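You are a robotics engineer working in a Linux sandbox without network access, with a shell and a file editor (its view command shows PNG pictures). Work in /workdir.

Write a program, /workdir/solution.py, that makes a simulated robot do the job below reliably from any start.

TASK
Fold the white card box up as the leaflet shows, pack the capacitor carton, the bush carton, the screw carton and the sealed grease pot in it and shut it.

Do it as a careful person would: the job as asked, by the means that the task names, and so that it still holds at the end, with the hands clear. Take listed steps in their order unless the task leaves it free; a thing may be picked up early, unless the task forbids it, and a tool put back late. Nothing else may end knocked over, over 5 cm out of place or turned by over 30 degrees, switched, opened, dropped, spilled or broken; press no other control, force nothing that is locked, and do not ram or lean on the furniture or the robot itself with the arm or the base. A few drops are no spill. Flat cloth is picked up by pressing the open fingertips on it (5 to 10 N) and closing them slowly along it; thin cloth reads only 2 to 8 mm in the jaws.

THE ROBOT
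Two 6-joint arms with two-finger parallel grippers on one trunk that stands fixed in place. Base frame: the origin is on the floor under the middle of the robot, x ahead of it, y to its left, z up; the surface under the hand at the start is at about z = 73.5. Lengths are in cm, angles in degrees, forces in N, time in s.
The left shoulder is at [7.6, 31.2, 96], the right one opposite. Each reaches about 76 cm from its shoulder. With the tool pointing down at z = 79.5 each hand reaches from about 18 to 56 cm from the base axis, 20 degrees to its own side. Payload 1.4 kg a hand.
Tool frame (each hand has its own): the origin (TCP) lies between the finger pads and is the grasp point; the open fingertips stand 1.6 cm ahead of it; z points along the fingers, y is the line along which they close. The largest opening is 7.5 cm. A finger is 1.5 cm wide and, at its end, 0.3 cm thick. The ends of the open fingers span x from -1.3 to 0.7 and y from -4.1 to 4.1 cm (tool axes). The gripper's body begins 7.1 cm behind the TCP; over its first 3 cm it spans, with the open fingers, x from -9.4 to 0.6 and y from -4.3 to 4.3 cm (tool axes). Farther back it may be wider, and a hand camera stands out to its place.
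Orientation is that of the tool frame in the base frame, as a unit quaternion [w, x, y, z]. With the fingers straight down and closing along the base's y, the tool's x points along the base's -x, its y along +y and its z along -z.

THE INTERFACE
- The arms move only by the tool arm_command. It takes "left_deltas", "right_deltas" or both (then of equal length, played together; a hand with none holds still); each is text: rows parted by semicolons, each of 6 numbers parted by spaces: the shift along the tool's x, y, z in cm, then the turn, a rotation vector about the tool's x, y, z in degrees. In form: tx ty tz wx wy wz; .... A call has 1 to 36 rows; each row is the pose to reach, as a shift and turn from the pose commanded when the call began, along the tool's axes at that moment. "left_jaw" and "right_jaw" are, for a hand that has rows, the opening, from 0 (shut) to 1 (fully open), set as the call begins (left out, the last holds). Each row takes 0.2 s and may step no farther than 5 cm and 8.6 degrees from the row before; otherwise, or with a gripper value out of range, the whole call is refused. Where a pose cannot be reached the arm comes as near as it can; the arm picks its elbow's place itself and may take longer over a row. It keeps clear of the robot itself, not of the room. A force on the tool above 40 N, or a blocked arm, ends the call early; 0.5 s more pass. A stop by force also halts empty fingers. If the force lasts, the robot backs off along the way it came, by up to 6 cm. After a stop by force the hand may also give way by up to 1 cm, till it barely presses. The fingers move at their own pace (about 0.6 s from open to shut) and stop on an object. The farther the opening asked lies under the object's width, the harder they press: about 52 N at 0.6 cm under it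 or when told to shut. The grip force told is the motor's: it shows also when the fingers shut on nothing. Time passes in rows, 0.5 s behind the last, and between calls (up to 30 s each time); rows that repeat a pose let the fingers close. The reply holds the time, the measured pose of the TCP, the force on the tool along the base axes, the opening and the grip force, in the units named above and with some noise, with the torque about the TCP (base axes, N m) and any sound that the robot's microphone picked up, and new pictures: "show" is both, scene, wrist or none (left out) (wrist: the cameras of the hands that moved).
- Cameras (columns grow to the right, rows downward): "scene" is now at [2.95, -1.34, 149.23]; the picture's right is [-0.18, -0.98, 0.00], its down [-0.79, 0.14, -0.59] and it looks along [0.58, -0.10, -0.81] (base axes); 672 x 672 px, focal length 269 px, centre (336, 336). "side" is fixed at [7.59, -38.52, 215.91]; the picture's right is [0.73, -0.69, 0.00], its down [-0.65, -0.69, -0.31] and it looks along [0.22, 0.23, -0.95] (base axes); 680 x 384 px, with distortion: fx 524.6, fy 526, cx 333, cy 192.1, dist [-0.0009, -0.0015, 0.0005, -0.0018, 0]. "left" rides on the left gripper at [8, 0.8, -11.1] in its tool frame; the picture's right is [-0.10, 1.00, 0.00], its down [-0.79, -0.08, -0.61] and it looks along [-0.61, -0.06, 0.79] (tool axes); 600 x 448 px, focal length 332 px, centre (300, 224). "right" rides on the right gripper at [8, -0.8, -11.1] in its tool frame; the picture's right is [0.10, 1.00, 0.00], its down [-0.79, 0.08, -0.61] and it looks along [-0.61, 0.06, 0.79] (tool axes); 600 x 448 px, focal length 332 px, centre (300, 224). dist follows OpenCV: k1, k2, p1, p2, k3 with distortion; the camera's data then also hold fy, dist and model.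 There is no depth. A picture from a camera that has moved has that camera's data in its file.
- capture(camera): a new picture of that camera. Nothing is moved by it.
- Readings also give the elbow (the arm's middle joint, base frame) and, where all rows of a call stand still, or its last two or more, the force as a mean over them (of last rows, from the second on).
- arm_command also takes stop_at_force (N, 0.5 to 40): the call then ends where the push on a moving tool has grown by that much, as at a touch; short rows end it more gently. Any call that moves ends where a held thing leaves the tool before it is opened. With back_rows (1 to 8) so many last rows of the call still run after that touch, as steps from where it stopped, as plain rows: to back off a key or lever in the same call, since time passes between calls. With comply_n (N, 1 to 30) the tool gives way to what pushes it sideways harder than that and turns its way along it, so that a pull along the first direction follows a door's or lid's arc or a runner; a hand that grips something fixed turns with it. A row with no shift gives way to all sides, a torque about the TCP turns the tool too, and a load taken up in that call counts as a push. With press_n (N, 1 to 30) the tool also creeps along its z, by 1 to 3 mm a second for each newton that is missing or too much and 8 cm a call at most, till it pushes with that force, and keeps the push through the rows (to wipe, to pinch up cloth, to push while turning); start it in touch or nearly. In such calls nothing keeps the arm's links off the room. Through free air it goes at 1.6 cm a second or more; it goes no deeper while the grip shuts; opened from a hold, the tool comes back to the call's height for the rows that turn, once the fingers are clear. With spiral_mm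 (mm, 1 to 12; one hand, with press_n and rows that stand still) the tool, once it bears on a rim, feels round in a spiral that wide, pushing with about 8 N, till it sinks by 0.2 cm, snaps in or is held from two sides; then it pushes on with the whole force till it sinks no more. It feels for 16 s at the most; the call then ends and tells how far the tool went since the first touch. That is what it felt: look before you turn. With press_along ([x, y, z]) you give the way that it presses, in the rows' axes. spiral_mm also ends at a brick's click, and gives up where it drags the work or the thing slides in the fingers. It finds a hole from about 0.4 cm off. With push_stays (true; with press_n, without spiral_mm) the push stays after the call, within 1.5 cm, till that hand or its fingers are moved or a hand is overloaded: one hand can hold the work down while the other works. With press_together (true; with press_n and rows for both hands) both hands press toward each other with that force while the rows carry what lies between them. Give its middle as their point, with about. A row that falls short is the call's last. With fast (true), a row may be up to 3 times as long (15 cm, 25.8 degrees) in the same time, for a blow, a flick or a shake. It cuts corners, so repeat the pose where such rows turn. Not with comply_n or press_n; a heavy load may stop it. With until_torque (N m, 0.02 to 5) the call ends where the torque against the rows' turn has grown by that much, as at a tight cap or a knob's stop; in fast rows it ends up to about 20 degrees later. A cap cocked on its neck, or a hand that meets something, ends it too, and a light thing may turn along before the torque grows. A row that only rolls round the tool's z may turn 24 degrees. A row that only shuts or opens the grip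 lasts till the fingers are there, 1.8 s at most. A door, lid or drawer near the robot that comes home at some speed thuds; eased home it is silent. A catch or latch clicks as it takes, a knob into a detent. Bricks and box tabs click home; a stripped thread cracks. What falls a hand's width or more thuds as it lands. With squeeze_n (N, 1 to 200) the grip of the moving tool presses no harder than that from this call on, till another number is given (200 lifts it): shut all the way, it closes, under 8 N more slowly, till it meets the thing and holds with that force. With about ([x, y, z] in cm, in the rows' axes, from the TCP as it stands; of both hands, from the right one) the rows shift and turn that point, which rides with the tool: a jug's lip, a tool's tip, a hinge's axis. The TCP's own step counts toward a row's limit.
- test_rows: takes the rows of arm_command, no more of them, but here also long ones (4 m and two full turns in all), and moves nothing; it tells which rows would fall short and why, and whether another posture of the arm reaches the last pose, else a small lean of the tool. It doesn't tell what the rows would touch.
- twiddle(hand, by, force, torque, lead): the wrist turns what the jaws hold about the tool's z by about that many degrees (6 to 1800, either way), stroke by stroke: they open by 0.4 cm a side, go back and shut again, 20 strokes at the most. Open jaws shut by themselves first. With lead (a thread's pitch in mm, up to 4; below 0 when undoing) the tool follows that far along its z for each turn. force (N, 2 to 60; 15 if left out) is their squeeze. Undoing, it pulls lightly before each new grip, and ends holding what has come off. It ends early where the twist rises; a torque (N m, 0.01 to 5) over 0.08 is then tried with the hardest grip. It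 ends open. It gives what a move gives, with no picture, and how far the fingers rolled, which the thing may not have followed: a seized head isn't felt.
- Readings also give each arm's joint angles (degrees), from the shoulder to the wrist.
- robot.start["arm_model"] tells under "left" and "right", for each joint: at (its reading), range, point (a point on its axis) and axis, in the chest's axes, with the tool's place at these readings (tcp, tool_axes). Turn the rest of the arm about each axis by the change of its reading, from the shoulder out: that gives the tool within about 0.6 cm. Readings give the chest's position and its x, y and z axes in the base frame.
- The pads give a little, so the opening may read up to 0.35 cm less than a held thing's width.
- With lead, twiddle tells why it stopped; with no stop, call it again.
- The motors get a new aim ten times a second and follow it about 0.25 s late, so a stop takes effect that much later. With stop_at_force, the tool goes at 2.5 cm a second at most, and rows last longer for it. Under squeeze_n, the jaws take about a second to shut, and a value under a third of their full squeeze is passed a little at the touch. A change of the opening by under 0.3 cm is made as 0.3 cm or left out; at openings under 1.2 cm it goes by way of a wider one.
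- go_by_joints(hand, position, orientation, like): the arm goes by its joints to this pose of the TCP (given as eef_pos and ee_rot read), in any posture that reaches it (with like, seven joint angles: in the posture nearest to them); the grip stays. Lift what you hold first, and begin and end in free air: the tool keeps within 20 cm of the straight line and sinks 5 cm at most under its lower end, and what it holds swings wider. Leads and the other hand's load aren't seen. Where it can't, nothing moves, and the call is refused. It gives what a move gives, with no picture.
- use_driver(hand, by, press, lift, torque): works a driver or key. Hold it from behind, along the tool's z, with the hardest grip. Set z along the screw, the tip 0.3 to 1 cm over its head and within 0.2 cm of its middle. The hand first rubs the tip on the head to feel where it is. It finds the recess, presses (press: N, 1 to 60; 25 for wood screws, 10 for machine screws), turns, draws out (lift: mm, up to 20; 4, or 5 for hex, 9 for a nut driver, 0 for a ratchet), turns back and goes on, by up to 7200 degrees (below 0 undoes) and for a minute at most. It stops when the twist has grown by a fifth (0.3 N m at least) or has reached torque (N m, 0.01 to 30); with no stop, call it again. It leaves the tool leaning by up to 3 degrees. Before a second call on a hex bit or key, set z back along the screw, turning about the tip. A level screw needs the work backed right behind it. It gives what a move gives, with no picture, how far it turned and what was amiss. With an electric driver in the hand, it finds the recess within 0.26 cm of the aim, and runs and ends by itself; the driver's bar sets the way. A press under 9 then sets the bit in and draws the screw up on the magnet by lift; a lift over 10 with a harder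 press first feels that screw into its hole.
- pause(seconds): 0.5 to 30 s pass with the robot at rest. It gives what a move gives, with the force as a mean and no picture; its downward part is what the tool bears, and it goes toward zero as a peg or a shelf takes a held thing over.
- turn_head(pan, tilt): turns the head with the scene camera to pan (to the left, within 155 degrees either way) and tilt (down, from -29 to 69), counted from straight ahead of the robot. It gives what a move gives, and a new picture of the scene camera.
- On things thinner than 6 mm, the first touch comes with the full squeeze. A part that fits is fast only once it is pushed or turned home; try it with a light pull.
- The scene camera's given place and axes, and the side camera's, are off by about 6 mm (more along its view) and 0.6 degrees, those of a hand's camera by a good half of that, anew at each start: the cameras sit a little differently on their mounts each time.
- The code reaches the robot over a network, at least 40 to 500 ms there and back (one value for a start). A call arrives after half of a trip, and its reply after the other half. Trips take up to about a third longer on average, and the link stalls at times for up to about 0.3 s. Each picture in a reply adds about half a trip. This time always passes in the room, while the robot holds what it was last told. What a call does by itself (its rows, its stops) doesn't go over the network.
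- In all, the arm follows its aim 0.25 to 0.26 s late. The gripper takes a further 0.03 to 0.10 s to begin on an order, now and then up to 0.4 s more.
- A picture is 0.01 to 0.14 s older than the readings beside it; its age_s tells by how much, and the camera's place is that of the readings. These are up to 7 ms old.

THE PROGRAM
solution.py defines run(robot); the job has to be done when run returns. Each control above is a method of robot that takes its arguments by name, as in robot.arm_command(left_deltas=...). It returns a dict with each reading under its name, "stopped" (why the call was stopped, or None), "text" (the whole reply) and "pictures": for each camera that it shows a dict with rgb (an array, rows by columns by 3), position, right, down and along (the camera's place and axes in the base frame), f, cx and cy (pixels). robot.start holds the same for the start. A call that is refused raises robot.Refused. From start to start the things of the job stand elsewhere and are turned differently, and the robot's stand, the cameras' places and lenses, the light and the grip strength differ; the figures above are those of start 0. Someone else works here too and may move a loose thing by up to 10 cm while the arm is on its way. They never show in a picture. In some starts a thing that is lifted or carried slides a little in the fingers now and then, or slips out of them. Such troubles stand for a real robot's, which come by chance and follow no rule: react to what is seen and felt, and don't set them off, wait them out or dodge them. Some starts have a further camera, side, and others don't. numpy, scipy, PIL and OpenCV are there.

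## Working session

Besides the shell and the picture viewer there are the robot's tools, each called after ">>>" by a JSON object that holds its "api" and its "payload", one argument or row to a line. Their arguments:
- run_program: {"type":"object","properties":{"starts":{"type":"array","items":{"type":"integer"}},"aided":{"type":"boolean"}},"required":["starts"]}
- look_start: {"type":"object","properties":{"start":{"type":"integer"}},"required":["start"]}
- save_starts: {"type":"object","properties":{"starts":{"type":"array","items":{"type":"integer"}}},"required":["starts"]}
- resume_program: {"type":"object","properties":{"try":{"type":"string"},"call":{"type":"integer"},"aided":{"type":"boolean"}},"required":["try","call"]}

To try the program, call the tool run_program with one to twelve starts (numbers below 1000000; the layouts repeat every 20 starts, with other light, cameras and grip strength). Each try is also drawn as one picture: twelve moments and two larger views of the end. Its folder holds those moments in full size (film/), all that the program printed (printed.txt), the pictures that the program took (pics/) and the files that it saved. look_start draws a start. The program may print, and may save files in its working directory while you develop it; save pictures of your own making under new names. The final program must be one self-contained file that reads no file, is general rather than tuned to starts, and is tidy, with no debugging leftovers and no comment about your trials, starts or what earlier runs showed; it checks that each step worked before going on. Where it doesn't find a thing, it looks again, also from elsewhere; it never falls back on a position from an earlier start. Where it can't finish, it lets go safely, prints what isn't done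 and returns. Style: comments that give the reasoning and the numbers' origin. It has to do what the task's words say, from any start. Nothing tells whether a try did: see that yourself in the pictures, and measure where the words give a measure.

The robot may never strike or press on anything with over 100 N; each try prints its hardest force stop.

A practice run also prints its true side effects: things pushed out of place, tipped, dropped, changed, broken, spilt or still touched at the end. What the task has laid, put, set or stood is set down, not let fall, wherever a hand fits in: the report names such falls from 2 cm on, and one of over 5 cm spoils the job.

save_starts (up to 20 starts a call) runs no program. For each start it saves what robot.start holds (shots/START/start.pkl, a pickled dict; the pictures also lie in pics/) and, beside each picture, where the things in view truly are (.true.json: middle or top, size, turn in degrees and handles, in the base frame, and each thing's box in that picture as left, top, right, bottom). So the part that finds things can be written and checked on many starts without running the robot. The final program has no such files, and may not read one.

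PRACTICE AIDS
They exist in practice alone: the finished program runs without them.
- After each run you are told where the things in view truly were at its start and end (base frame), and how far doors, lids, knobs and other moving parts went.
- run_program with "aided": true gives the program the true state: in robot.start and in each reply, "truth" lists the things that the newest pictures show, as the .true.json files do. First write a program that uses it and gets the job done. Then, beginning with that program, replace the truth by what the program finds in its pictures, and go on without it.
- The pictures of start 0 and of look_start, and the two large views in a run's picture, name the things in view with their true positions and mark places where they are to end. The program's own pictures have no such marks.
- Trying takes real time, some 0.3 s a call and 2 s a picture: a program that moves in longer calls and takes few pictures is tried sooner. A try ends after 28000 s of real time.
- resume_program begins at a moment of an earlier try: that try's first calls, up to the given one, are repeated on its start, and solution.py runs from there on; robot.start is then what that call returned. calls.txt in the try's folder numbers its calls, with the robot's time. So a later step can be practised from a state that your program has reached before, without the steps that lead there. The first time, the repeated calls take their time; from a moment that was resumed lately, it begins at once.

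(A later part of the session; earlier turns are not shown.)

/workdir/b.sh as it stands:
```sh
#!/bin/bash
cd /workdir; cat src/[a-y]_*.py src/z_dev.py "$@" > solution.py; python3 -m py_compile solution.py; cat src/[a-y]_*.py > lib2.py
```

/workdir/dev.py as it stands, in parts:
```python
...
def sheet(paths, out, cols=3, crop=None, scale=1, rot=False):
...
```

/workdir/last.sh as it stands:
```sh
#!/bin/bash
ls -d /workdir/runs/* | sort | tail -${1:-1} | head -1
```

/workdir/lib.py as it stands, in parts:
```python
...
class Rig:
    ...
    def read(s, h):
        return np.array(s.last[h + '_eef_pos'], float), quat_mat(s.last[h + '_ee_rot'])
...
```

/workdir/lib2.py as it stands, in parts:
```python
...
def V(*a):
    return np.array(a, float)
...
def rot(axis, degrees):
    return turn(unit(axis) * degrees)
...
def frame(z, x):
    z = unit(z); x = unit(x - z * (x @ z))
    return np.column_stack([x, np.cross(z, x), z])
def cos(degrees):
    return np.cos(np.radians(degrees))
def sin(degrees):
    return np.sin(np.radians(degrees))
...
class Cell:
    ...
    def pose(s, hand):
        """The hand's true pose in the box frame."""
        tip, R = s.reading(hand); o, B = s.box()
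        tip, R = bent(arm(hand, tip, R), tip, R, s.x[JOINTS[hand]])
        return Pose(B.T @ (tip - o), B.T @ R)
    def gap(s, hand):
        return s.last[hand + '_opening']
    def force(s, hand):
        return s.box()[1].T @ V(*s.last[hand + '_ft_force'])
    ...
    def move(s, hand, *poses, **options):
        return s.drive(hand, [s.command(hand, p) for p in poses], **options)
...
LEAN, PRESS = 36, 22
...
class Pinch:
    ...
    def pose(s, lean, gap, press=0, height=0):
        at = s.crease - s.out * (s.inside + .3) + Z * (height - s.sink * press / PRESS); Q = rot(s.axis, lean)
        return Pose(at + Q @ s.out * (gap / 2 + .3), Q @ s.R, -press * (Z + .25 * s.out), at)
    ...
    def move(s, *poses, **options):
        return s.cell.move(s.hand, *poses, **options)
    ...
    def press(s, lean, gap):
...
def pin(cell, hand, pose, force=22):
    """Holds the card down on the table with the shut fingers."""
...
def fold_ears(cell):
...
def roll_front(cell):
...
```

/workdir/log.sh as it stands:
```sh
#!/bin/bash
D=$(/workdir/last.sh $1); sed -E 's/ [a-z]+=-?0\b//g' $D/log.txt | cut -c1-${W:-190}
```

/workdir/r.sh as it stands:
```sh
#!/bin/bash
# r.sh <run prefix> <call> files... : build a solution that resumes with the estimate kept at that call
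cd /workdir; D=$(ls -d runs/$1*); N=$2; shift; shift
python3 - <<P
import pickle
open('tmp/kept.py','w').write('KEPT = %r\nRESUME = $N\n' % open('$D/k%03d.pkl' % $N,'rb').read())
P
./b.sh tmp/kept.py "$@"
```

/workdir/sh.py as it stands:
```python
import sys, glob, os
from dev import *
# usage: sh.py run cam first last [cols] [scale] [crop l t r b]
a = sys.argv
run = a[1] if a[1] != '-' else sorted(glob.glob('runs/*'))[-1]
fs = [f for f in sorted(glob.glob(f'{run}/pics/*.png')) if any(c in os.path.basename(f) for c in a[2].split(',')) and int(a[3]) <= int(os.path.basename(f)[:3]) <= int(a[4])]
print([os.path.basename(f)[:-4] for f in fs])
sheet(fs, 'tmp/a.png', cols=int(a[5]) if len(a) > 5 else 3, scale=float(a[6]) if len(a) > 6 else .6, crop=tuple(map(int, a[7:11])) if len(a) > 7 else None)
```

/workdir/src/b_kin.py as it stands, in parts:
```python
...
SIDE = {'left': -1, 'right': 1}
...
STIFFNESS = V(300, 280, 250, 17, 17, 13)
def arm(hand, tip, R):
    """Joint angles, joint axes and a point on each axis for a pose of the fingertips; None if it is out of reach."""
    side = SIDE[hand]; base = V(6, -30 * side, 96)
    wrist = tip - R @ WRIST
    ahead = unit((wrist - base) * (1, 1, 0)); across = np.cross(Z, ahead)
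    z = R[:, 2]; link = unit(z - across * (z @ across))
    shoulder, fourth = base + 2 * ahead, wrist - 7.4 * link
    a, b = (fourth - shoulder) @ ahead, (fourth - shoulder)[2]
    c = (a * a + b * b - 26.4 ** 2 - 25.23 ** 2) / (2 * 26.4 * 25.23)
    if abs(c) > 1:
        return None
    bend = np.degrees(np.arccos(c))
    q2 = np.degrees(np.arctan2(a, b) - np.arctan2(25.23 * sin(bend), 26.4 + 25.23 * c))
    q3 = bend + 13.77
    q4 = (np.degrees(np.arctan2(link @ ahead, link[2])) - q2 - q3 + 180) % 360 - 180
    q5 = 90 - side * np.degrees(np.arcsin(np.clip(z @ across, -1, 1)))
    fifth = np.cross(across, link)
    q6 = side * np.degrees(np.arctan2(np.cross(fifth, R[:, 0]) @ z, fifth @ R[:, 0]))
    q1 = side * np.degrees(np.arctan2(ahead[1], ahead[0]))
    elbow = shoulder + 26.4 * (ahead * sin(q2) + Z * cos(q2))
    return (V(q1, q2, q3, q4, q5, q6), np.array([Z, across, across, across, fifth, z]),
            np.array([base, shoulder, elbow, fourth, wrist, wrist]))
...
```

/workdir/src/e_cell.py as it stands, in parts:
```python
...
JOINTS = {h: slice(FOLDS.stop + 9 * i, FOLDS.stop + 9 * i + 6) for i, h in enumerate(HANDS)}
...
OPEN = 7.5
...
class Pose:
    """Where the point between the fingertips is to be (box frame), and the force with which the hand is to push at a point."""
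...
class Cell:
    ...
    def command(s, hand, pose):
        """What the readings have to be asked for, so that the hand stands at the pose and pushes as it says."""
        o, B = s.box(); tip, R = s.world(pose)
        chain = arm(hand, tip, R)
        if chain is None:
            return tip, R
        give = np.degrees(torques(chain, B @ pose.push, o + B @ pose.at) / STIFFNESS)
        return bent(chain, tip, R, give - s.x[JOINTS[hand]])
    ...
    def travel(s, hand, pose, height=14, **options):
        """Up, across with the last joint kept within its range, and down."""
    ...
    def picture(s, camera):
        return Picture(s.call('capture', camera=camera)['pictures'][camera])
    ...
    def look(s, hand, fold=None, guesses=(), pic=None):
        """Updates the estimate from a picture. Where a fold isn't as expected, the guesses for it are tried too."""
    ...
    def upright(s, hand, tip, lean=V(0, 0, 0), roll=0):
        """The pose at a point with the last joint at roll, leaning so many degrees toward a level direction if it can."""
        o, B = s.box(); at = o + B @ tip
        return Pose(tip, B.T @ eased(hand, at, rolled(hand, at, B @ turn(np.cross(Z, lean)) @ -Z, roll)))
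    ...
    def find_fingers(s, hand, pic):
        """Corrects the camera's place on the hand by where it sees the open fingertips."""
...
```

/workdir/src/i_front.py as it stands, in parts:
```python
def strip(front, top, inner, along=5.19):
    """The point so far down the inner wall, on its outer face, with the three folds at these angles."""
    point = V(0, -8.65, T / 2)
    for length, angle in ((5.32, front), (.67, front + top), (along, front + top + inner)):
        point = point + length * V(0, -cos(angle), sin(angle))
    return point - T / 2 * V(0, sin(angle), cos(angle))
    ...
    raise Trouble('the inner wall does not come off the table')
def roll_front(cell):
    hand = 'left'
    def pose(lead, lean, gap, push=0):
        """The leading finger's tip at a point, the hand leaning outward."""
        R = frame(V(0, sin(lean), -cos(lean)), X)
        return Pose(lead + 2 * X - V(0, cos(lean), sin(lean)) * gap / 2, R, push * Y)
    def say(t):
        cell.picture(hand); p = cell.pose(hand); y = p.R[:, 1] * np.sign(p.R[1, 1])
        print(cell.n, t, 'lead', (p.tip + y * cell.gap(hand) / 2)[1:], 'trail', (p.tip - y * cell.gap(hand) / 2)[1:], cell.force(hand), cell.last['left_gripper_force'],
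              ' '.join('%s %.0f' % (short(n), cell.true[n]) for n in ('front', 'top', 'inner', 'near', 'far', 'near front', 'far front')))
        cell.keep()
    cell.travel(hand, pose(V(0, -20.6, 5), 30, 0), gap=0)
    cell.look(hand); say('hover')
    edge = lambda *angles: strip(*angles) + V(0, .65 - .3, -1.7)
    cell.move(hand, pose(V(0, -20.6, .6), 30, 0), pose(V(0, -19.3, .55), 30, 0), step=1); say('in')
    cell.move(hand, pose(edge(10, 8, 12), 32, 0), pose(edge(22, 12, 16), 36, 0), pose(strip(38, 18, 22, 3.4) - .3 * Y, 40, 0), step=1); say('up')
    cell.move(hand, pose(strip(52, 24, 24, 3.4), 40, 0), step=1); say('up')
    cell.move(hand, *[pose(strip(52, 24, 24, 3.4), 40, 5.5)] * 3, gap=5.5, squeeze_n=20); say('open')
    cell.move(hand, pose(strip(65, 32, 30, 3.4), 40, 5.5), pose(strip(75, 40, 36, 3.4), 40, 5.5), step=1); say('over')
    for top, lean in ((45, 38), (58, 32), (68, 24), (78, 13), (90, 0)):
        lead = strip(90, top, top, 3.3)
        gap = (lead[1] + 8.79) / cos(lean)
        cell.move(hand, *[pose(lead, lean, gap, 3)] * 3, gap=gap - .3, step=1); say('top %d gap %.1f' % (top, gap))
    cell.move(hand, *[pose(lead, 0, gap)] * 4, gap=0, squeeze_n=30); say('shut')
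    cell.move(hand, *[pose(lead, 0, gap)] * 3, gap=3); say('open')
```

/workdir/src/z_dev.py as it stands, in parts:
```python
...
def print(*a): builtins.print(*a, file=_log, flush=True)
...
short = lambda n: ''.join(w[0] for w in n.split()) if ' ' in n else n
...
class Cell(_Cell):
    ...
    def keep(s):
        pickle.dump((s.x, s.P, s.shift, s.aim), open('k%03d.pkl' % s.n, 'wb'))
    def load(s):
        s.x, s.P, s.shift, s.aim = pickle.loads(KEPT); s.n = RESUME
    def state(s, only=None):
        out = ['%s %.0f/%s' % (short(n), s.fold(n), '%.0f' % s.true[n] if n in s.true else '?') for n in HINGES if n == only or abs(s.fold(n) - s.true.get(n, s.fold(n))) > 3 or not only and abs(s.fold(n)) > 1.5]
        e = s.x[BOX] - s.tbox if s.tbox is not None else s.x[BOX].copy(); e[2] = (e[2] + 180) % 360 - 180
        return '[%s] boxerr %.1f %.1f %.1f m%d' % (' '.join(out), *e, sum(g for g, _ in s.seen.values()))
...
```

View /workdir/start0/pics/000_scene.png

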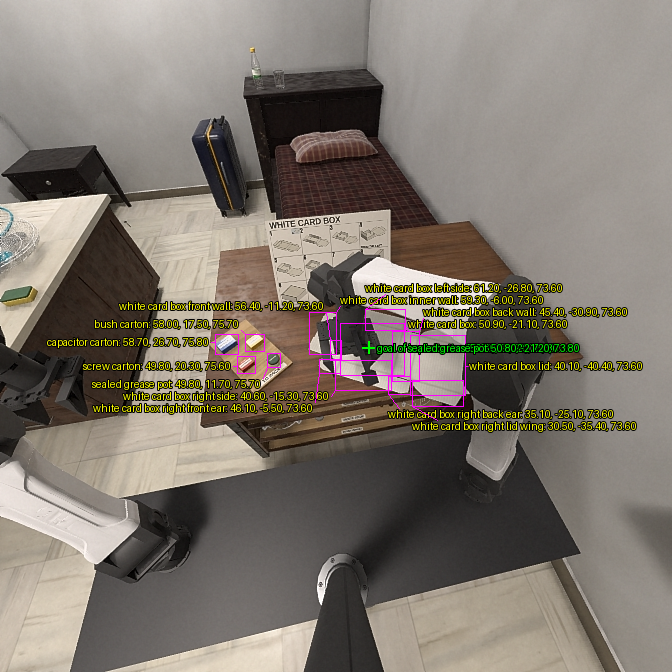

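```bash
cd /workdir && python3 - <<'P'
import re
s=open('src/b_kin.py').read()
s=s.replace('''def arm(hand, tip, R):
    """Joint angles, joint axes and a point on each axis for a pose of the fingertips; None if it is out of reach."""''','''def arm(hand, tip, R):
    """Joint angles, joint axes and a point on each axis for a pose of the fingertips; out of reach, the elbow is straight."""''')
s=s.replace('''    if abs(c) > 1:
        return None
    bend = np.degrees(np.arccos(c))
''','''    bend = np.degrees(np.arccos(np.clip(c, -1, 1)))
''')
s=s.replace('''    q3 = bend + 13.77
''','''    q3 = bend + 13.77 - 100 * max(c - 1, 0)
''')
s=s.replace('''    chain = arm(hand, tip, R)
    if chain is None:
        return -99
''','''    chain = arm(hand, tip, R)
''')
s=s.replace('''        chain = arm(hand, tip, R)
        if chain is not None:
            R = rot(z, (roll - chain[0][5]) * SIDE[hand]) @ R
''','''        R = rot(z, (roll - arm(hand, tip, R)[0][5]) * SIDE[hand]) @ R
''')
open('src/b_kin.py','w').write(s)
s=open('src/e_cell.py').read()
s=s.replace('''        if chain is None:
            return tip, R
''','')
open('src/e_cell.py','w').write(s)
P
cat > exp/cal.py <<'P'
def calibrate(c, h, at=V(5, 2, 10)):
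    c.travel(h, c.upright(h, at), gap=OPEN); pic = c.picture(h); ok = c.find_fingers(h, pic); c.look(h, pic=pic)
    print(c.n, 'cal', h, ok, c.shift[h], c.x[JOINTS[h]], c.state())
P
cat > exp/p4.py <<'P'
def run(robot):
    c = Cell(robot); c.load()
    c.travel('right', c.upright('right', V(0, 25, 12)))
    calibrate(c, 'left', V(3, -6, 10))
    fold_ears(c)
    pin(c, 'right', Pose(V(0, 4, T), frame(-Z - .5 * Y, X))); c.keep()
    roll_front(c)
P
./r.sh 041 129 exp/cal.py exp/p4.py; grep -n "None" src/b_kin.py; tail -3 runs/041*/calls.txt | cut -c1-200
```

```text
128 201.8 s arm_command
129 201.9 s capture
130 207.1 s arm_command
```

>>> {"api": "resume_program", "payload": {
  "try": "041_start5",
  "call": 129,
  "aided": true
}}

```text
start 5: the program ran to its end; ended at 393 s after 91 calls; force stops 1, the hardest at 43 N; side effects: kitbox roll is still touched; kitbox inner is still touched; kitbox left back ear is still touched; picture: runs/042_start5/film.png
truly, at the start (base frame, cm): white card box middle [41.6, -18.5, 73.6], turned -171.0 degrees; capacitor carton middle [58.9, 30.7, 75.8], turned -7.0 degrees; white card box inside top [41.6, -18.7, 73.8], turned -171.0 degrees; bush carton middle [65.2, 24.0, 75.7], turned -7.0 degrees; screw carton middle [57.6, 19.8, 75.6], turned -7.0 degrees; sealed grease pot middle [64.0, 14.0, 75.7], turned -7.0 degrees; white card box right front ear middle [28.1, -9.2, 73.6], turned to -0.0 degrees (shut 90.0, open 0.0); white card box front wall middle [39.8, -7.3, 73.6], turned to -0.0 degrees (shut 90.0, open 0.0); white card box wall top middle [39.3, -4.4, 73.6], turned to -0.0 degrees (shut 90.0, open 0.0); white card box inner wall middle [38.9, -1.5, 73.6], turned to -0.0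 degrees (shut 90.0, open 0.0); white card box right side middle [29.9, -20.4, 73.6], turned to 0.0 degrees (shut 90.0, open 0.0); white card box left front ear middle [51.4, -5.6, 73.6], turned to -0.0 degrees (shut 90.0, open 0.0); white card box left side middle [53.2, -16.7, 73.6], turned to 0.0 degrees (shut 90.0, open 0.0); white card box right back ear middle [31.7, -31.5, 73.6], turned to 0.0 degrees (shut 90.0, open 0.0); white card box back wall middle [43.3, -29.7, 73.6], turned to -0.0 degrees (shut 90.0, open 0.0); white card box left back ear middle [55.0, -27.8, 73.6], turned to 0.0 degrees (shut 90.0, open 0.0)
truly, at the end (base frame, cm): white card box middle [41.0, -20.3, 73.6], turned -166.0 degrees; capacitor carton middle [58.9, 30.7, 75.8], turned -7.0 degrees; white card box inside top [41.0, -20.4, 73.8], turned -166.0 degrees; bush carton middle [65.2, 24.0, 75.7], turned -7.0 degrees; screw carton middle [57.6, 19.8, 75.6], turned -7.0 degrees; sealed grease pot middle [64.0, 14.0, 75.7], turned -7.0 degrees; white card box inner wall middle [39.8, -15.3, 79.7], turned to 52.5 degrees (shut 90.0, open 0.0); white card box wall top middle [39.1, -12.6, 79.2], turned to 25.7 degrees (shut 90.0, open 0.0); white card box right front ear middle [32.2, -15.4, 76.9], turned to 119.8 degrees (shut 90.0, open 0.0); white card box right back ear middle [36.3, -30.0, 77.0], turned to 91.5 degrees (shut 90.0, open 0.0); white card box front wall middle [39.0, -12.1, 76.3], turned to 96.3 degrees (shut 90.0, open 0.0); white card box back wall middle [43.8, -31.2, 73.6], turned to 0.0 degrees (shut 90.0, open 0.0); white card box left back ear middle [49.5, -26.2, 76.8], turned to 100.4 degrees (shut 90.0, open 0.0); white card box right side middle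 [31.5, -22.7, 76.2], turned to 75.4 degrees (shut 90.0, open 0.0); white card box left front ear middle [47.0, -12.4, 76.6], turned to 137.3 degrees (shut 90.0, open 0.0); white card box left side middle [50.4, -17.9, 76.3], turned to 79.1 degrees (shut 90.0, open 0.0)
truly, parts that move: white card box right front ear turns from 90 (shut) to 0 (open) degrees: -0 at the start, -3.4 to 170.5 on the way, 119.8 at the end; white card box front wall turns from 90 (shut) to 0 (open) degrees: -0 at the start, -2.6 to 96.4 on the way, 96.3 at the end; white card box wall top turns from 90 (shut) to 0 (open) degrees: -0 at the start, -4.9 to 29.5 on the way, 25.7 at the end; white card box inner wall turns from 90 (shut) to 0 (open) degrees: -0 at the start, -0 to 58.5 on the way, 52.5 at the end; white card box right side turns from 90 (shut) to 0 (open) degrees: 0 at the start, 0 to 136.4 on the way, 75.4 at the end; white card box left front ear turns from 90 (shut) to 0 (open) degrees: -0 at the start, -6.1 to 168 on the way, 137.3 at the end; white card box left side turns from 90 (shut) to 0 (open) degrees: 0 at the start, 0 to 137.9 on the way, 79.1 at the end; white card box right back ear turns from 90 (shut) to 0 (open) degrees: 0 at the start, -3.4 to 169.7 on the way, 91.5 at the end
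```

```bash
cd /workdir && W=200 ./log.sh; ls runs/042*/pics | tail -20
```

```text
132 cal left True [-0.29 -0.08  0.51] [ 0.   -0.01  0.02 -0.92  0.47  1.66] [top 2/1 inner 19/21 near 71/69 far 75/75] boxerr 0.2 -0.0 -0.0 m159
135 pin left [ 0.65 -5.15 23.6 ] sink 0.00 [ 2.48 -8.03 -0.11]
141 clamp [ 3.07 -0.46  1.  ] 1.12 [near 70/82 nb -0/170] boxerr 0.4 -0.2 0.3 m146
148 clamp [-3.15  0.58  0.6 ] 1.15 [near 70/66 nb 85/92 far 75/82 fb -0/170] boxerr 0.5 -0.2 0.2 m117
154 pin left [-0.92 -2.36 20.3 ] sink 0.00 [ -6.19 -18.3   -0.12]
160 clamp [ 0.78  0.75 -0.6 ] 1.08 [top 3/-5 inner 19/6 near 70/83 nf 0/170 nb 85/92 far 75/70 fb 85/91] boxerr 0.3 0.1 -0.8 m19
167 pin left [ 2.45  0.9  24.3 ] sink -0.16 [  6.8  -18.38   0.27]
173 clamp [3.07 0.44 0.5 ] 1.04 [top 3/-4 inner 19/5 near 70/66 nf 85/93 nb 85/92 far 70/85 ff 0/168 fb 85/91] boxerr 0.2 0.3 -0.4 m58
178 near back ok +1 (9, 11) 1.3 [top 3/-2 inner 19/14 nf 85/93 nb 93/92 ff 85/90] boxerr 0.1 -0.2 -0.4 m124
183 near front ok +5 (17, 17) 0.6 [top 3/-2 inner 19/14 nf 94/93 ff 87/90] boxerr 0.1 -0.2 -0.5 m157
188 far back ok +5 (25, 26) 0.5 [top 2/-2 inner 19/14 ff 87/90 fb 92/91] boxerr 0.2 -0.2 -0.3 m178
191 far front ok +3 (13, 23) 0.6 [top 2/-2 inner 19/14 ff 87/90] boxerr 0.4 -0.3 -0.6 m92
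193 pin right [ 3.44  0.27 21.7 ] sink 0.00 [0.12 4.43 0.16]
196 hover lead [-20.3    5.12] trail [-20.3    5.12] [ 0.35 -0.28  1.9 ] 37.8 front 0 top -1 inner 14 near 66 far 88 nf 93 ff 90
198 in lead [-19.97   0.29] trail [-19.97   0.29] [ 0.73 -6.41  3.5 ] 37.6 front 0 top -2 inner 11 near 66 far 88 nf 93 ff 90
200 up lead [-15.27   6.47] trail [-15.27   6.47] [-2.57 -0.97 -0.8 ] 37.4 front 21 top 12 inner 45 near 66 far 88 nf 93 ff 90
202 up lead [-12.19   8.03] trail [-12.19   8.03] [ 4.21 -6.87  1.8 ] 37.0 front 48 top 11 inner 42 near 66 far 88 nf 93 ff 90
204 open lead [-12.11   7.89] trail [-16.37   4.52] [-1.26 -0.13 -1.4 ] 0.1 front 53 top 8 inner 36 near 66 far 88 nf 93 ff 90
206 over lead [-6.78  8.  ] trail [-10.92   4.48] [ 4.04 -6.73  2.8 ] 0.2 front 90 top 9 inner 37 near 66 far 88 nf 97 ff 90
208 top 45 gap 5.0 lead [-4.86  6.99] trail [-8.52  4.01] [  0.82 -13.39  11.8 ] 10.2 front 92 top 23 inner 51 near 69 far 87 nf 114 ff 146
210 top 58 gap 4.4 lead [-4.93  6.58] trail [-8.53  4.11] [ -4.16 -17.41  24.5 ] 13.4 front 92 top 22 inner 56 near 70 far 87 nf 116 ff 152
212 top 68 gap 3.5 lead [-4.97  6.24] trail [-8.56  4.42] [ -5.02 -15.28  30.  ] 16.7 front 92 top 24 inner 56 near 72 far 87 nf 118 ff 154
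214 top 78 gap 2.3 lead [-5.26  5.66] trail [-8.83  4.64] [ -2.58 -13.97  30.8 ] 16.3 front 92 top 24 inner 58 near 73 far 87 nf 120 ff 152
216 top 90 gap 0.9 lead [-6.06  5.23] trail [-9.18  4.96] [-2.84 -6.34 32.7 ] 15.6 front 92 top 30 inner 55 near 75 far 87 nf 122 ff 150
   ! 217 stopped in row 2 (left hand): the force on the tool passed its limit at 43 N (the readings []
218 shut lead [-5.6   6.99] trail [-8.38  6.61] [-0.28 -4.04 10.5 ] 0.1 front 93 top 25 inner 51 near 73 far 83 nf 113 ff 125
   ! 219  ["left hand out of reach, approached as far as the arm can: row 1 (row 1: the arm can't take that pose from this posture; short by 1.2 cm and 2.0 degree"]
220 open lead [-4.93  6.44] trail [-8.03  5.99] [-0.1  -1.82 14.4 ] 1.3 front 96 top 26 inner 52 near 75 far 79 nf 120 ff 138
241_left.json
241_left.png
243_left.json
243_left.png
245_left.json
245_left.png
247_left.json
247_left.png
250_left.json
250_left.png
252_left.json
252_left.png
254_left.json
254_left.png
256_left.json
256_left.png
258_left.json
258_left.png
260_left.json
260_left.png
```

View /workdir/runs/042_start5/film.png

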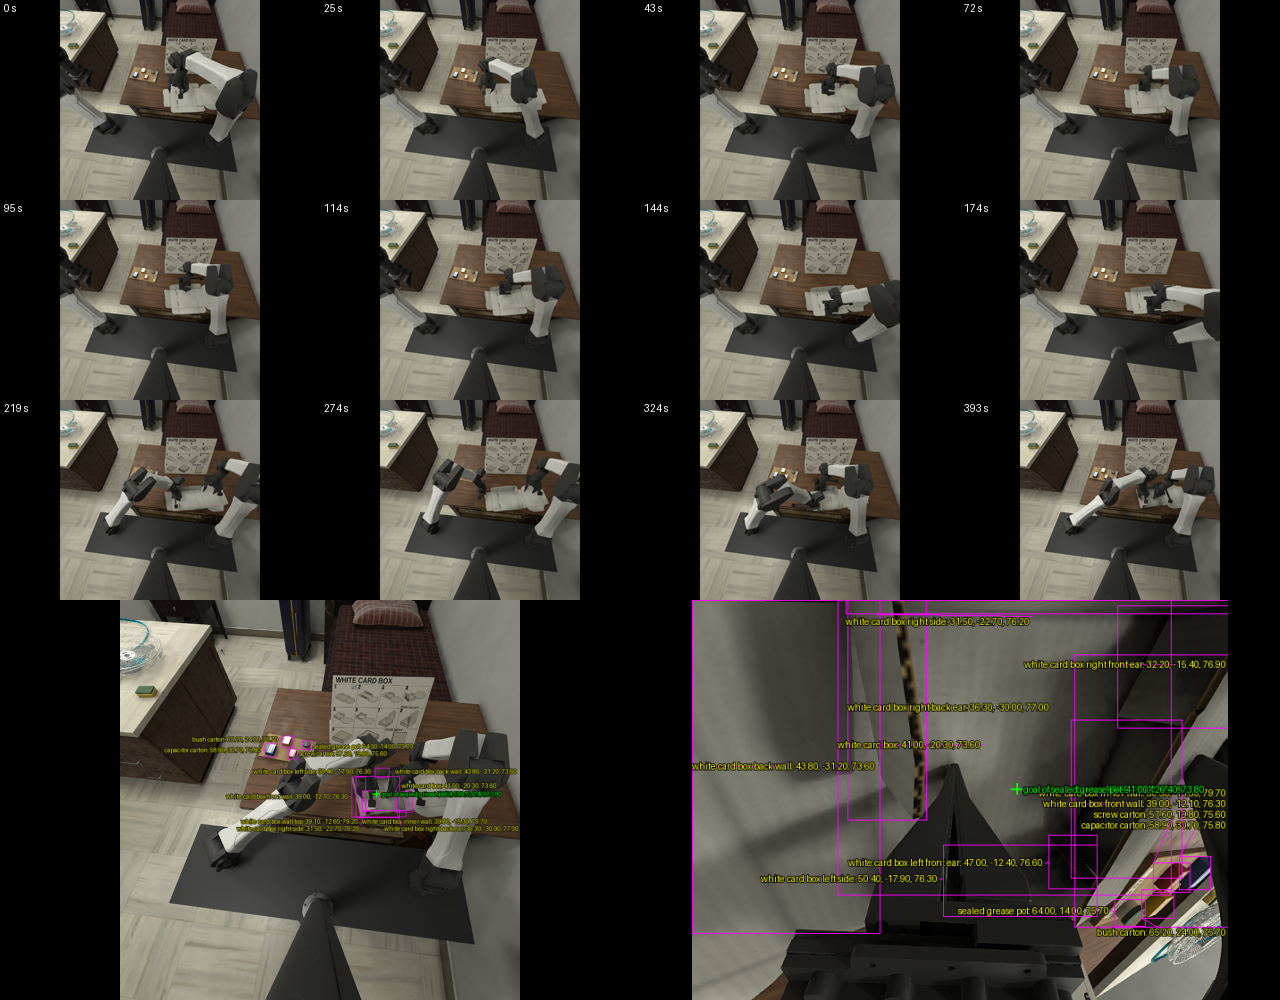

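```bash
cd /workdir && ls runs/042*/pics/*.png | tail -20 | xargs -n1 basename | tr '\n' ' '; python3 sh.py - left 234 256 4 .6
```

```text
221_right.png 222_right.png 224_right.png 226_right.png 227_right.png 229_right.png 234_left.png 235_left.png 237_left.png 239_left.png 241_left.png 243_left.png 245_left.png 247_left.png 250_left.png 252_left.png 254_left.png 256_left.png 258_left.png 260_left.png ['234_left', '235_left', '237_left', '239_left', '241_left', '243_left', '245_left', '247_left', '250_left', '252_left', '254_left', '256_left']
```

View /workdir/tmp/a.png

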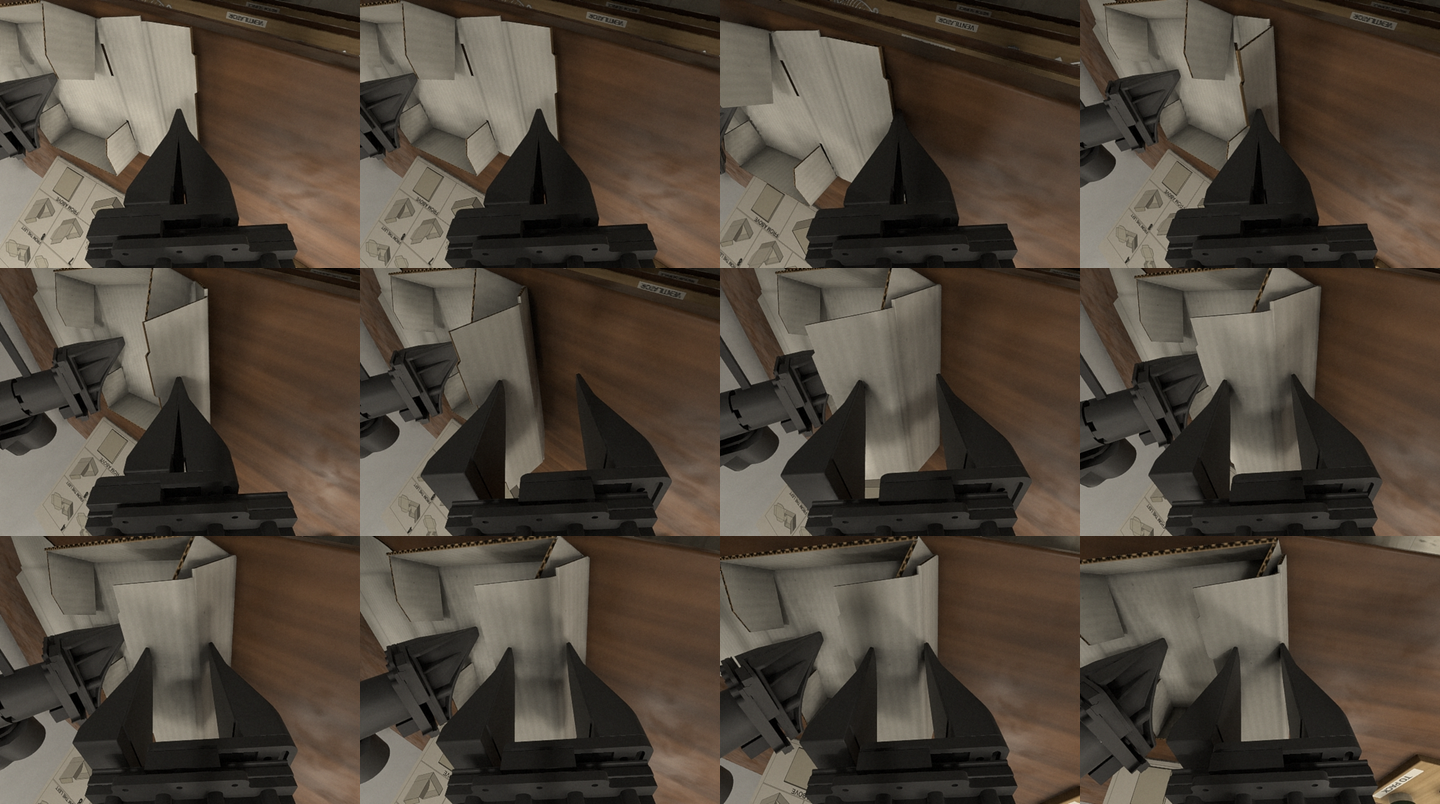

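```bash
cd /workdir && python3 - <<'P'
from dev import *
D='runs/042_start5/pics/'
sheet([D+'229_right.png',D+'234_left.png',D+'245_left.png',D+'247_left.png'],'tmp/a.png',cols=2,scale=1.2)
P
cat shots/5/pics/*right.true.json | python3 -c "
import json,sys
d=json.load(sys.stdin)
for t in d['things']:
    if 'box' in t['name']: print({k:v for k,v in t.items() if k not in ('box',)})
" | cut -c1-330 | head -8
```

```text
{'name': 'white card box', 'centre': [41.6, -18.5, 73.6], 'size': [18.3, 17.3, 0.3], 'yaw': -171.0, 'tilt': 0, 'foot_top_z': [73.5, 73.8]}
{'name': 'white card box inside', 'top': [41.6, -18.7, 73.8], 'size': [15.6, 13.6], 'yaw': -171.0}
{'name': 'white card box right front ear', 'centre': [28.1, -9.2, 73.6], 'handles': [[28.2, -6.9, 73.6]], 'moves': 'turns', 'axis': [0.99, 0.16, 0.0], 'pivot': [28.5, -12.2, 73.6], 'now': -0.0, 'shut_open': [90.0, 0.0]}
{'name': 'white card box front wall', 'centre': [39.8, -7.3, 73.6], 'moves': 'turns', 'axis': [0.99, 0.16, 0.0], 'pivot': [40.2, -10.0, 73.6], 'now': -0.0, 'shut_open': [90.0, 0.0]}
{'name': 'white card box wall top', 'centre': [39.3, -4.4, 73.6], 'moves': 'turns', 'axis': [0.99, 0.16, 0.0], 'pivot': [39.4, -4.7, 73.6], 'now': -0.0, 'shut_open': [90.0, 0.0]}
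{'name': 'white card box inner wall', 'centre': [38.9, -1.5, 73.6], 'handles': [[38.6, 0.3, 73.6]], 'moves': 'turns', 'axis': [0.99, 0.16, 0.0], 'pivot': [39.3, -4.1, 73.6], 'now': -0.0, 'shut_open': [90.0, 0.0]}
{'name': 'white card box right side', 'centre': [29.9, -20.4, 73.6], 'moves': 'turns', 'axis': [-0.16, 0.99, 0.0], 'pivot': [32.5, -19.9, 73.6], 'now': 0.0, 'shut_open': [90.0, 0.0]}
{'name': 'white card box left front ear', 'centre': [51.4, -5.6, 73.6], 'handles': [[50.1, -3.5, 73.6]], 'moves': 'turns', 'axis': [0.99, 0.16, 0.0], 'pivot': [52.0, -8.4, 73.6], 'now': -0.0, 'shut_open': [90.0, 0.0]}
```

View /workdir/tmp/a.png

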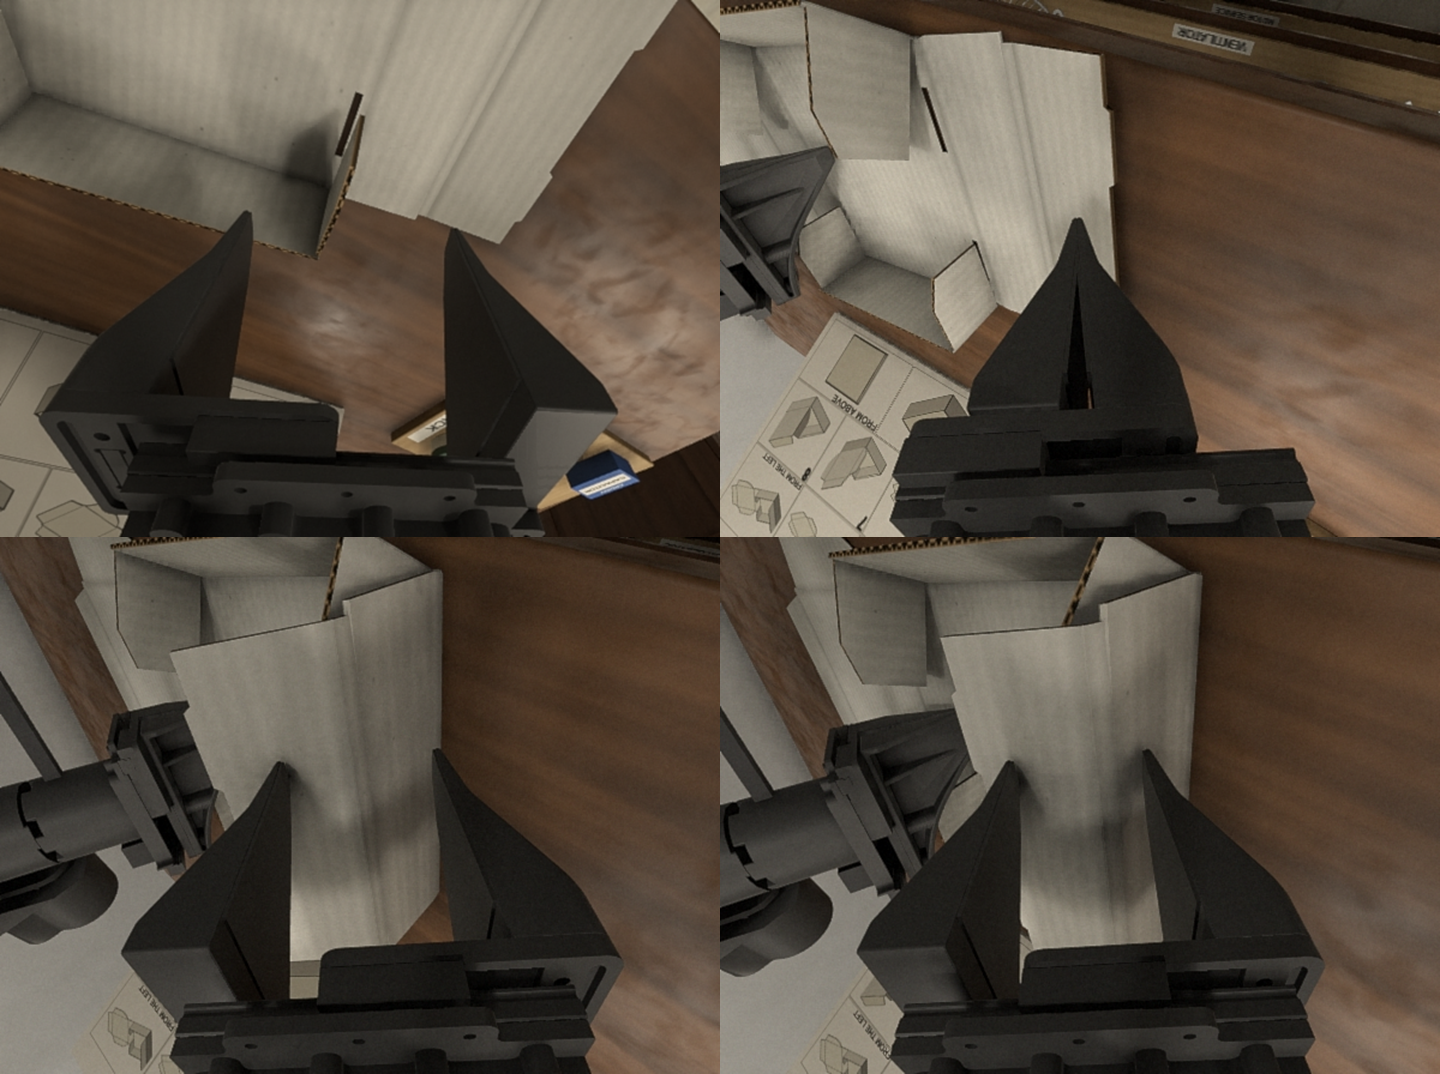

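```bash
cd /workdir
cat > exp/p4.py <<'P'
def run(robot):
    c = Cell(robot); c.load()
    def say(t):
        c.picture('right'); print(c.n, t, c.gap('right'), c.force('right'), ' '.join('%s %.1f' % (short(n), c.true[n]) for n in ('near', 'far', 'near front', 'near back', 'far front', 'far back')))
    p = Pinch(c, 'right', 'near'); p.inside = 2.5
    c.travel('right', p.pose(0, OPEN, 0, 7), height=8, gap=OPEN); c.look('right'); say('hover')
    p.press(0, OPEN); say('pressed')
    for g in (3.4, 2.8, 2.2, 1.6):
        for gg in np.linspace(c.gap('right'), g, 4)[1:]:
            p.move(*[p.pose(0, gg, PRESS)] * 2, gap=gg, squeeze_n=15)
        say('gap %.1f' % g)
        p.move(*[p.pose(0, gg, PRESS) for gg in (g + 1, g + 2, 6, 6)], gap=6); say('open')
    p.move(p.pose(0, 6, 0, 8)); say('up')
P
./r.sh 042 191 exp/cal.py exp/p4.py; grep clamp runs/040*/log.txt | cut -c1-170
```

```text
121 clamp [ 1.32 -0.55  1.1 ] 1.08 [near 69/83 nb -0/170] boxerr 0.3 -0.2 -0.5 m136
128 clamp [ 1.12 -0.    0.6 ] 1.15 [near 69/65 nb 85/93 far 73/82 fb -0/171] boxerr 0.5 -0.1 -0.5 m119
140 clamp [-2.46  0.47 -1.6 ] 1.04 [near 65/82 nf 0/172 nb 85/93 far 73/69 fb 85/96] boxerr 0.1 0.2 -0.3 m60
152 clamp [0.96 0.23 0.1 ] 1.15 [nf 85/92 nb 85/93 far 68/85 ff 0/167 fb 85/96] boxerr 0.3 0.1 -0.3 m99
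```

>>> {"api": "resume_program", "payload": {
  "try": "042_start5",
  "call": 191,
  "aided": true
}}

```text
start 5: the program ran to its end; ended at 390 s after 33 calls; force stops 0; side effects: none; picture: runs/043_start5/film.png
truly, at the start (base frame, cm): white card box middle [41.6, -18.5, 73.6], turned -171.0 degrees; capacitor carton middle [58.9, 30.7, 75.8], turned -7.0 degrees; white card box inside top [41.6, -18.7, 73.8], turned -171.0 degrees; bush carton middle [65.2, 24.0, 75.7], turned -7.0 degrees; screw carton middle [57.6, 19.8, 75.6], turned -7.0 degrees; sealed grease pot middle [64.0, 14.0, 75.7], turned -7.0 degrees; white card box right front ear middle [28.1, -9.2, 73.6], turned to -0.0 degrees (shut 90.0, open 0.0); white card box front wall middle [39.8, -7.3, 73.6], turned to -0.0 degrees (shut 90.0, open 0.0); white card box wall top middle [39.3, -4.4, 73.6], turned to -0.0 degrees (shut 90.0, open 0.0); white card box inner wall middle [38.9, -1.5, 73.6], turned to -0.0 degrees (shut 90.0, open 0.0); white card box right side middle [29.9, -20.4, 73.6], turned to 0.0 degrees (shut 90.0, open 0.0); white card box left front ear middle [51.4, -5.6, 73.6], turned to -0.0 degrees (shut 90.0, open 0.0); white card box left side middle [53.2, -16.7, 73.6], turned to 0.0 degrees (shut 90.0, open 0.0); white card box right back ear middle [31.7, -31.5, 73.6], turned to 0.0 degrees (shut 90.0, open 0.0); white card box back wall middle [43.3, -29.7, 73.6], turned to -0.0 degrees (shut 90.0, open 0.0); white card box left back ear middle [55.0, -27.8, 73.6], turned to 0.0 degrees (shut 90.0, open 0.0)
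truly, at the end (base frame, cm): white card box middle [39.2, -20.4, 73.6], turned -167.0 degrees; capacitor carton middle [58.9, 30.7, 75.8], turned -7.0 degrees; white card box inside top [39.2, -20.6, 73.8], turned -167.0 degrees; bush carton middle [65.2, 24.0, 75.7], turned -7.0 degrees; screw carton middle [57.6, 19.8, 75.6], turned -7.0 degrees; sealed grease pot middle [64.0, 14.0, 75.7], turned -7.0 degrees; white card box right side middle [29.4, -22.7, 76.2], turned to 69.6 degrees (shut 90.0, open 0.0); white card box right back ear middle [33.9, -30.1, 77.2], turned to 91.7 degrees (shut 90.0, open 0.0); white card box right front ear middle [30.2, -14.1, 77.2], turned to 93.1 degrees (shut 90.0, open 0.0); white card box back wall middle [41.7, -31.5, 73.7], turned to 0.0 degrees (shut 90.0, open 0.0); white card box front wall middle [36.7, -9.4, 73.7], turned to 0.2 degrees (shut 90.0, open 0.0); white card box left back ear middle [48.1, -26.9, 77.1], turned to 91.0 degrees (shut 90.0, open 0.0); white card box left front ear middle [44.4, -10.7, 77.1], turned to 89.8 degrees (shut 90.0, open 0.0); white card box wall top middle [36.0, -6.5, 73.7], turned to -1.4 degrees (shut 90.0, open 0.0); white card box left side middle [49.0, -18.2, 76.2], turned to 70.6 degrees (shut 90.0, open 0.0); white card box inner wall middle [35.4, -3.7, 74.2], turned to 13.9 degrees (shut 90.0, open 0.0)
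truly, parts that move: white card box right front ear turns from 90 (shut) to 0 (open) degrees: -0 at the start, -0.9 to 170.5 on the way, 93.1 at the end; white card box front wall turns from 90 (shut) to 0 (open) degrees: -0 at the start, -2.6 to 0.3 on the way, 0.2 at the end; white card box wall top turns from 90 (shut) to 0 (open) degrees: -0 at the start, -4.9 to 0.9 on the way, -1.4 at the end; white card box inner wall turns from 90 (shut) to 0 (open) degrees: -0 at the start, -0 to 21.4 on the way, 13.9 at the end; white card box right side turns from 90 (shut) to 0 (open) degrees: 0 at the start, 0 to 91.9 on the way, 69.6 at the end; white card box left front ear turns from 90 (shut) to 0 (open) degrees: -0 at the start, -0.3 to 168 on the way, 89.8 at the end; white card box left side turns from 90 (shut) to 0 (open) degrees: 0 at the start, 0 to 84.9 on the way, 70.6 at the end; white card box right back ear turns from 90 (shut) to 0 (open) degrees: 0 at the start, -0.9 to 169.7 on the way, 91.7 at the end
```

```bash
cd /workdir && W=200 ./log.sh
```

```text
194 hover 7.49 [-1.13 -1.39  2.4 ] near 66.1 far 70.6 nf 93.2 nb 91.7 ff 89.9 fb 91.1
198 pressed 7.45 [ 8.64 -0.28 27.4 ] near 66.1 far 70.6 nf 93.1 nb 91.7 ff 89.9 fb 91.1
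202 gap 3.4 3.56 [ 6.07 -0.32 27.8 ] near 78.4 far 70.6 nf 93.1 nb 91.7 ff 89.9 fb 91.1
204 open 5.9 [ 3.35 -2.9  27.1 ] near 69.6 far 70.6 nf 93.1 nb 91.7 ff 89.9 fb 91.1
208 gap 2.8 2.92 [ 6.31 -2.02 28.6 ] near 85.1 far 70.6 nf 93.1 nb 91.7 ff 89.9 fb 91.1
210 open 5.98 [ 3.95 -0.67 26.7 ] near 69.6 far 70.6 nf 93.1 nb 91.7 ff 89.9 fb 91.1
214 gap 2.2 2.63 [ 8.24 -2.55 27.6 ] near 91.9 far 70.6 nf 93.1 nb 91.7 ff 89.8 fb 91.1
216 open 5.98 [ 4.33 -1.27 28.7 ] near 69.6 far 70.6 nf 93.1 nb 91.7 ff 89.8 fb 91.1
220 gap 1.6 2.63 [ 8.76 -0.21 29.1 ] near 91.9 far 70.6 nf 93.1 nb 91.7 ff 89.8 fb 91.0
222 open 5.98 [ 6.67 -0.87 26.6 ] near 69.6 far 70.6 nf 93.1 nb 91.7 ff 89.8 fb 91.0
224 up 6.05 [-0.17  0.14 -3.8 ] near 69.6 far 70.6 nf 93.1 nb 91.7 ff 89.8 fb 91.0
```

```bash
cd /workdir
python3 - <<'P'
s=open('src/i_front.py').read()
i=s.index('def roll_front')
s=s[:i]+'''def roll_front(cell):
    hand = 'left'
    def pose(lead, lean, gap, push=V(0, 0, 0)):
        """The leading finger's tip at a point, the hand leaning outward."""
        R = frame(V(0, sin(lean), -cos(lean)), X)
        return Pose(lead + 2 * X - V(0, cos(lean), sin(lean)) * gap / 2, R, push)
    def straddle(front, top, inner, lean):
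        lead = strip(front, top, inner, 3.6)
        gap = ((lead[1] + 8.65) * sin(front) + (lead[2] - T / 2) * cos(front) + T / 2) / sin(front + lean)
        return lead, lean, gap
    def say(t):
        cell.picture(hand); p = cell.pose(hand); y = p.R[:, 1] * np.sign(p.R[1, 1])
        print(cell.n, t, 'lead', (p.tip + y * cell.gap(hand) / 2)[1:], 'trail', (p.tip - y * cell.gap(hand) / 2)[1:], cell.force(hand), cell.last['left_gripper_force'],
              ' '.join('%s %.0f' % (short(n), cell.true[n]) for n in ('front', 'top', 'inner', 'near', 'far', 'near front', 'far front')))
        cell.keep()
    cell.travel(hand, pose(V(0, -20.6, 5), 30, 0), gap=0)
    cell.look(hand); say('hover')
    edge = lambda *angles: strip(*angles) + V(0, .65 - .3, -1.7)
    cell.move(hand, pose(V(0, -20.6, .6), 30, 0), pose(V(0, -19.3, .55), 30, 0), step=1); say('in')
    cell.move(hand, pose(edge(10, 8, 12), 32, 0), pose(edge(22, 12, 16), 36, 0), pose(strip(38, 18, 22, 3.4) - .3 * Y, 40, 0), step=1); say('up')
    cell.move(hand, pose(strip(50, 14, 40, 3.6), 40, 0), step=1); say('up')
    cell.move(hand, *[pose(strip(50, 14, 40, 3.6), 40, 5.5)] * 3, gap=5.8, squeeze_n=25); say('open')
    for state in ((60, 18, 48, 40), (68, 26, 60, 38), (74, 34, 74, 32), (79, 40, 86, 22), (84, 46, 100, 12), (88, 54, 114, 4)):
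        lead, lean, gap = straddle(*state)
        cell.move(hand, *[pose(lead, lean, gap)] * 3, gap=gap, step=1); say('%s gap %.1f' % (state, gap))
    last = Pose(V(2, -8.3, 2.2), frame(-Z, X))
    cell.move(hand, *[last] * 4, gap=0, squeeze_n=35); say('shut')
    cell.move(hand, *[last] * 3, gap=3); say('open')
'''
open('src/i_front.py','w').write(s)
P
cat > exp/p4.py <<'P'
def run(robot):
    c = Cell(robot); c.load()
    pin(c, 'right', Pose(V(2.5, 2, T), frame(-Z - .5 * Y, X))); c.keep()
    roll_front(c)
P
./r.sh 042 191 exp/cal.py exp/p4.py
```

```text
(no output)
```

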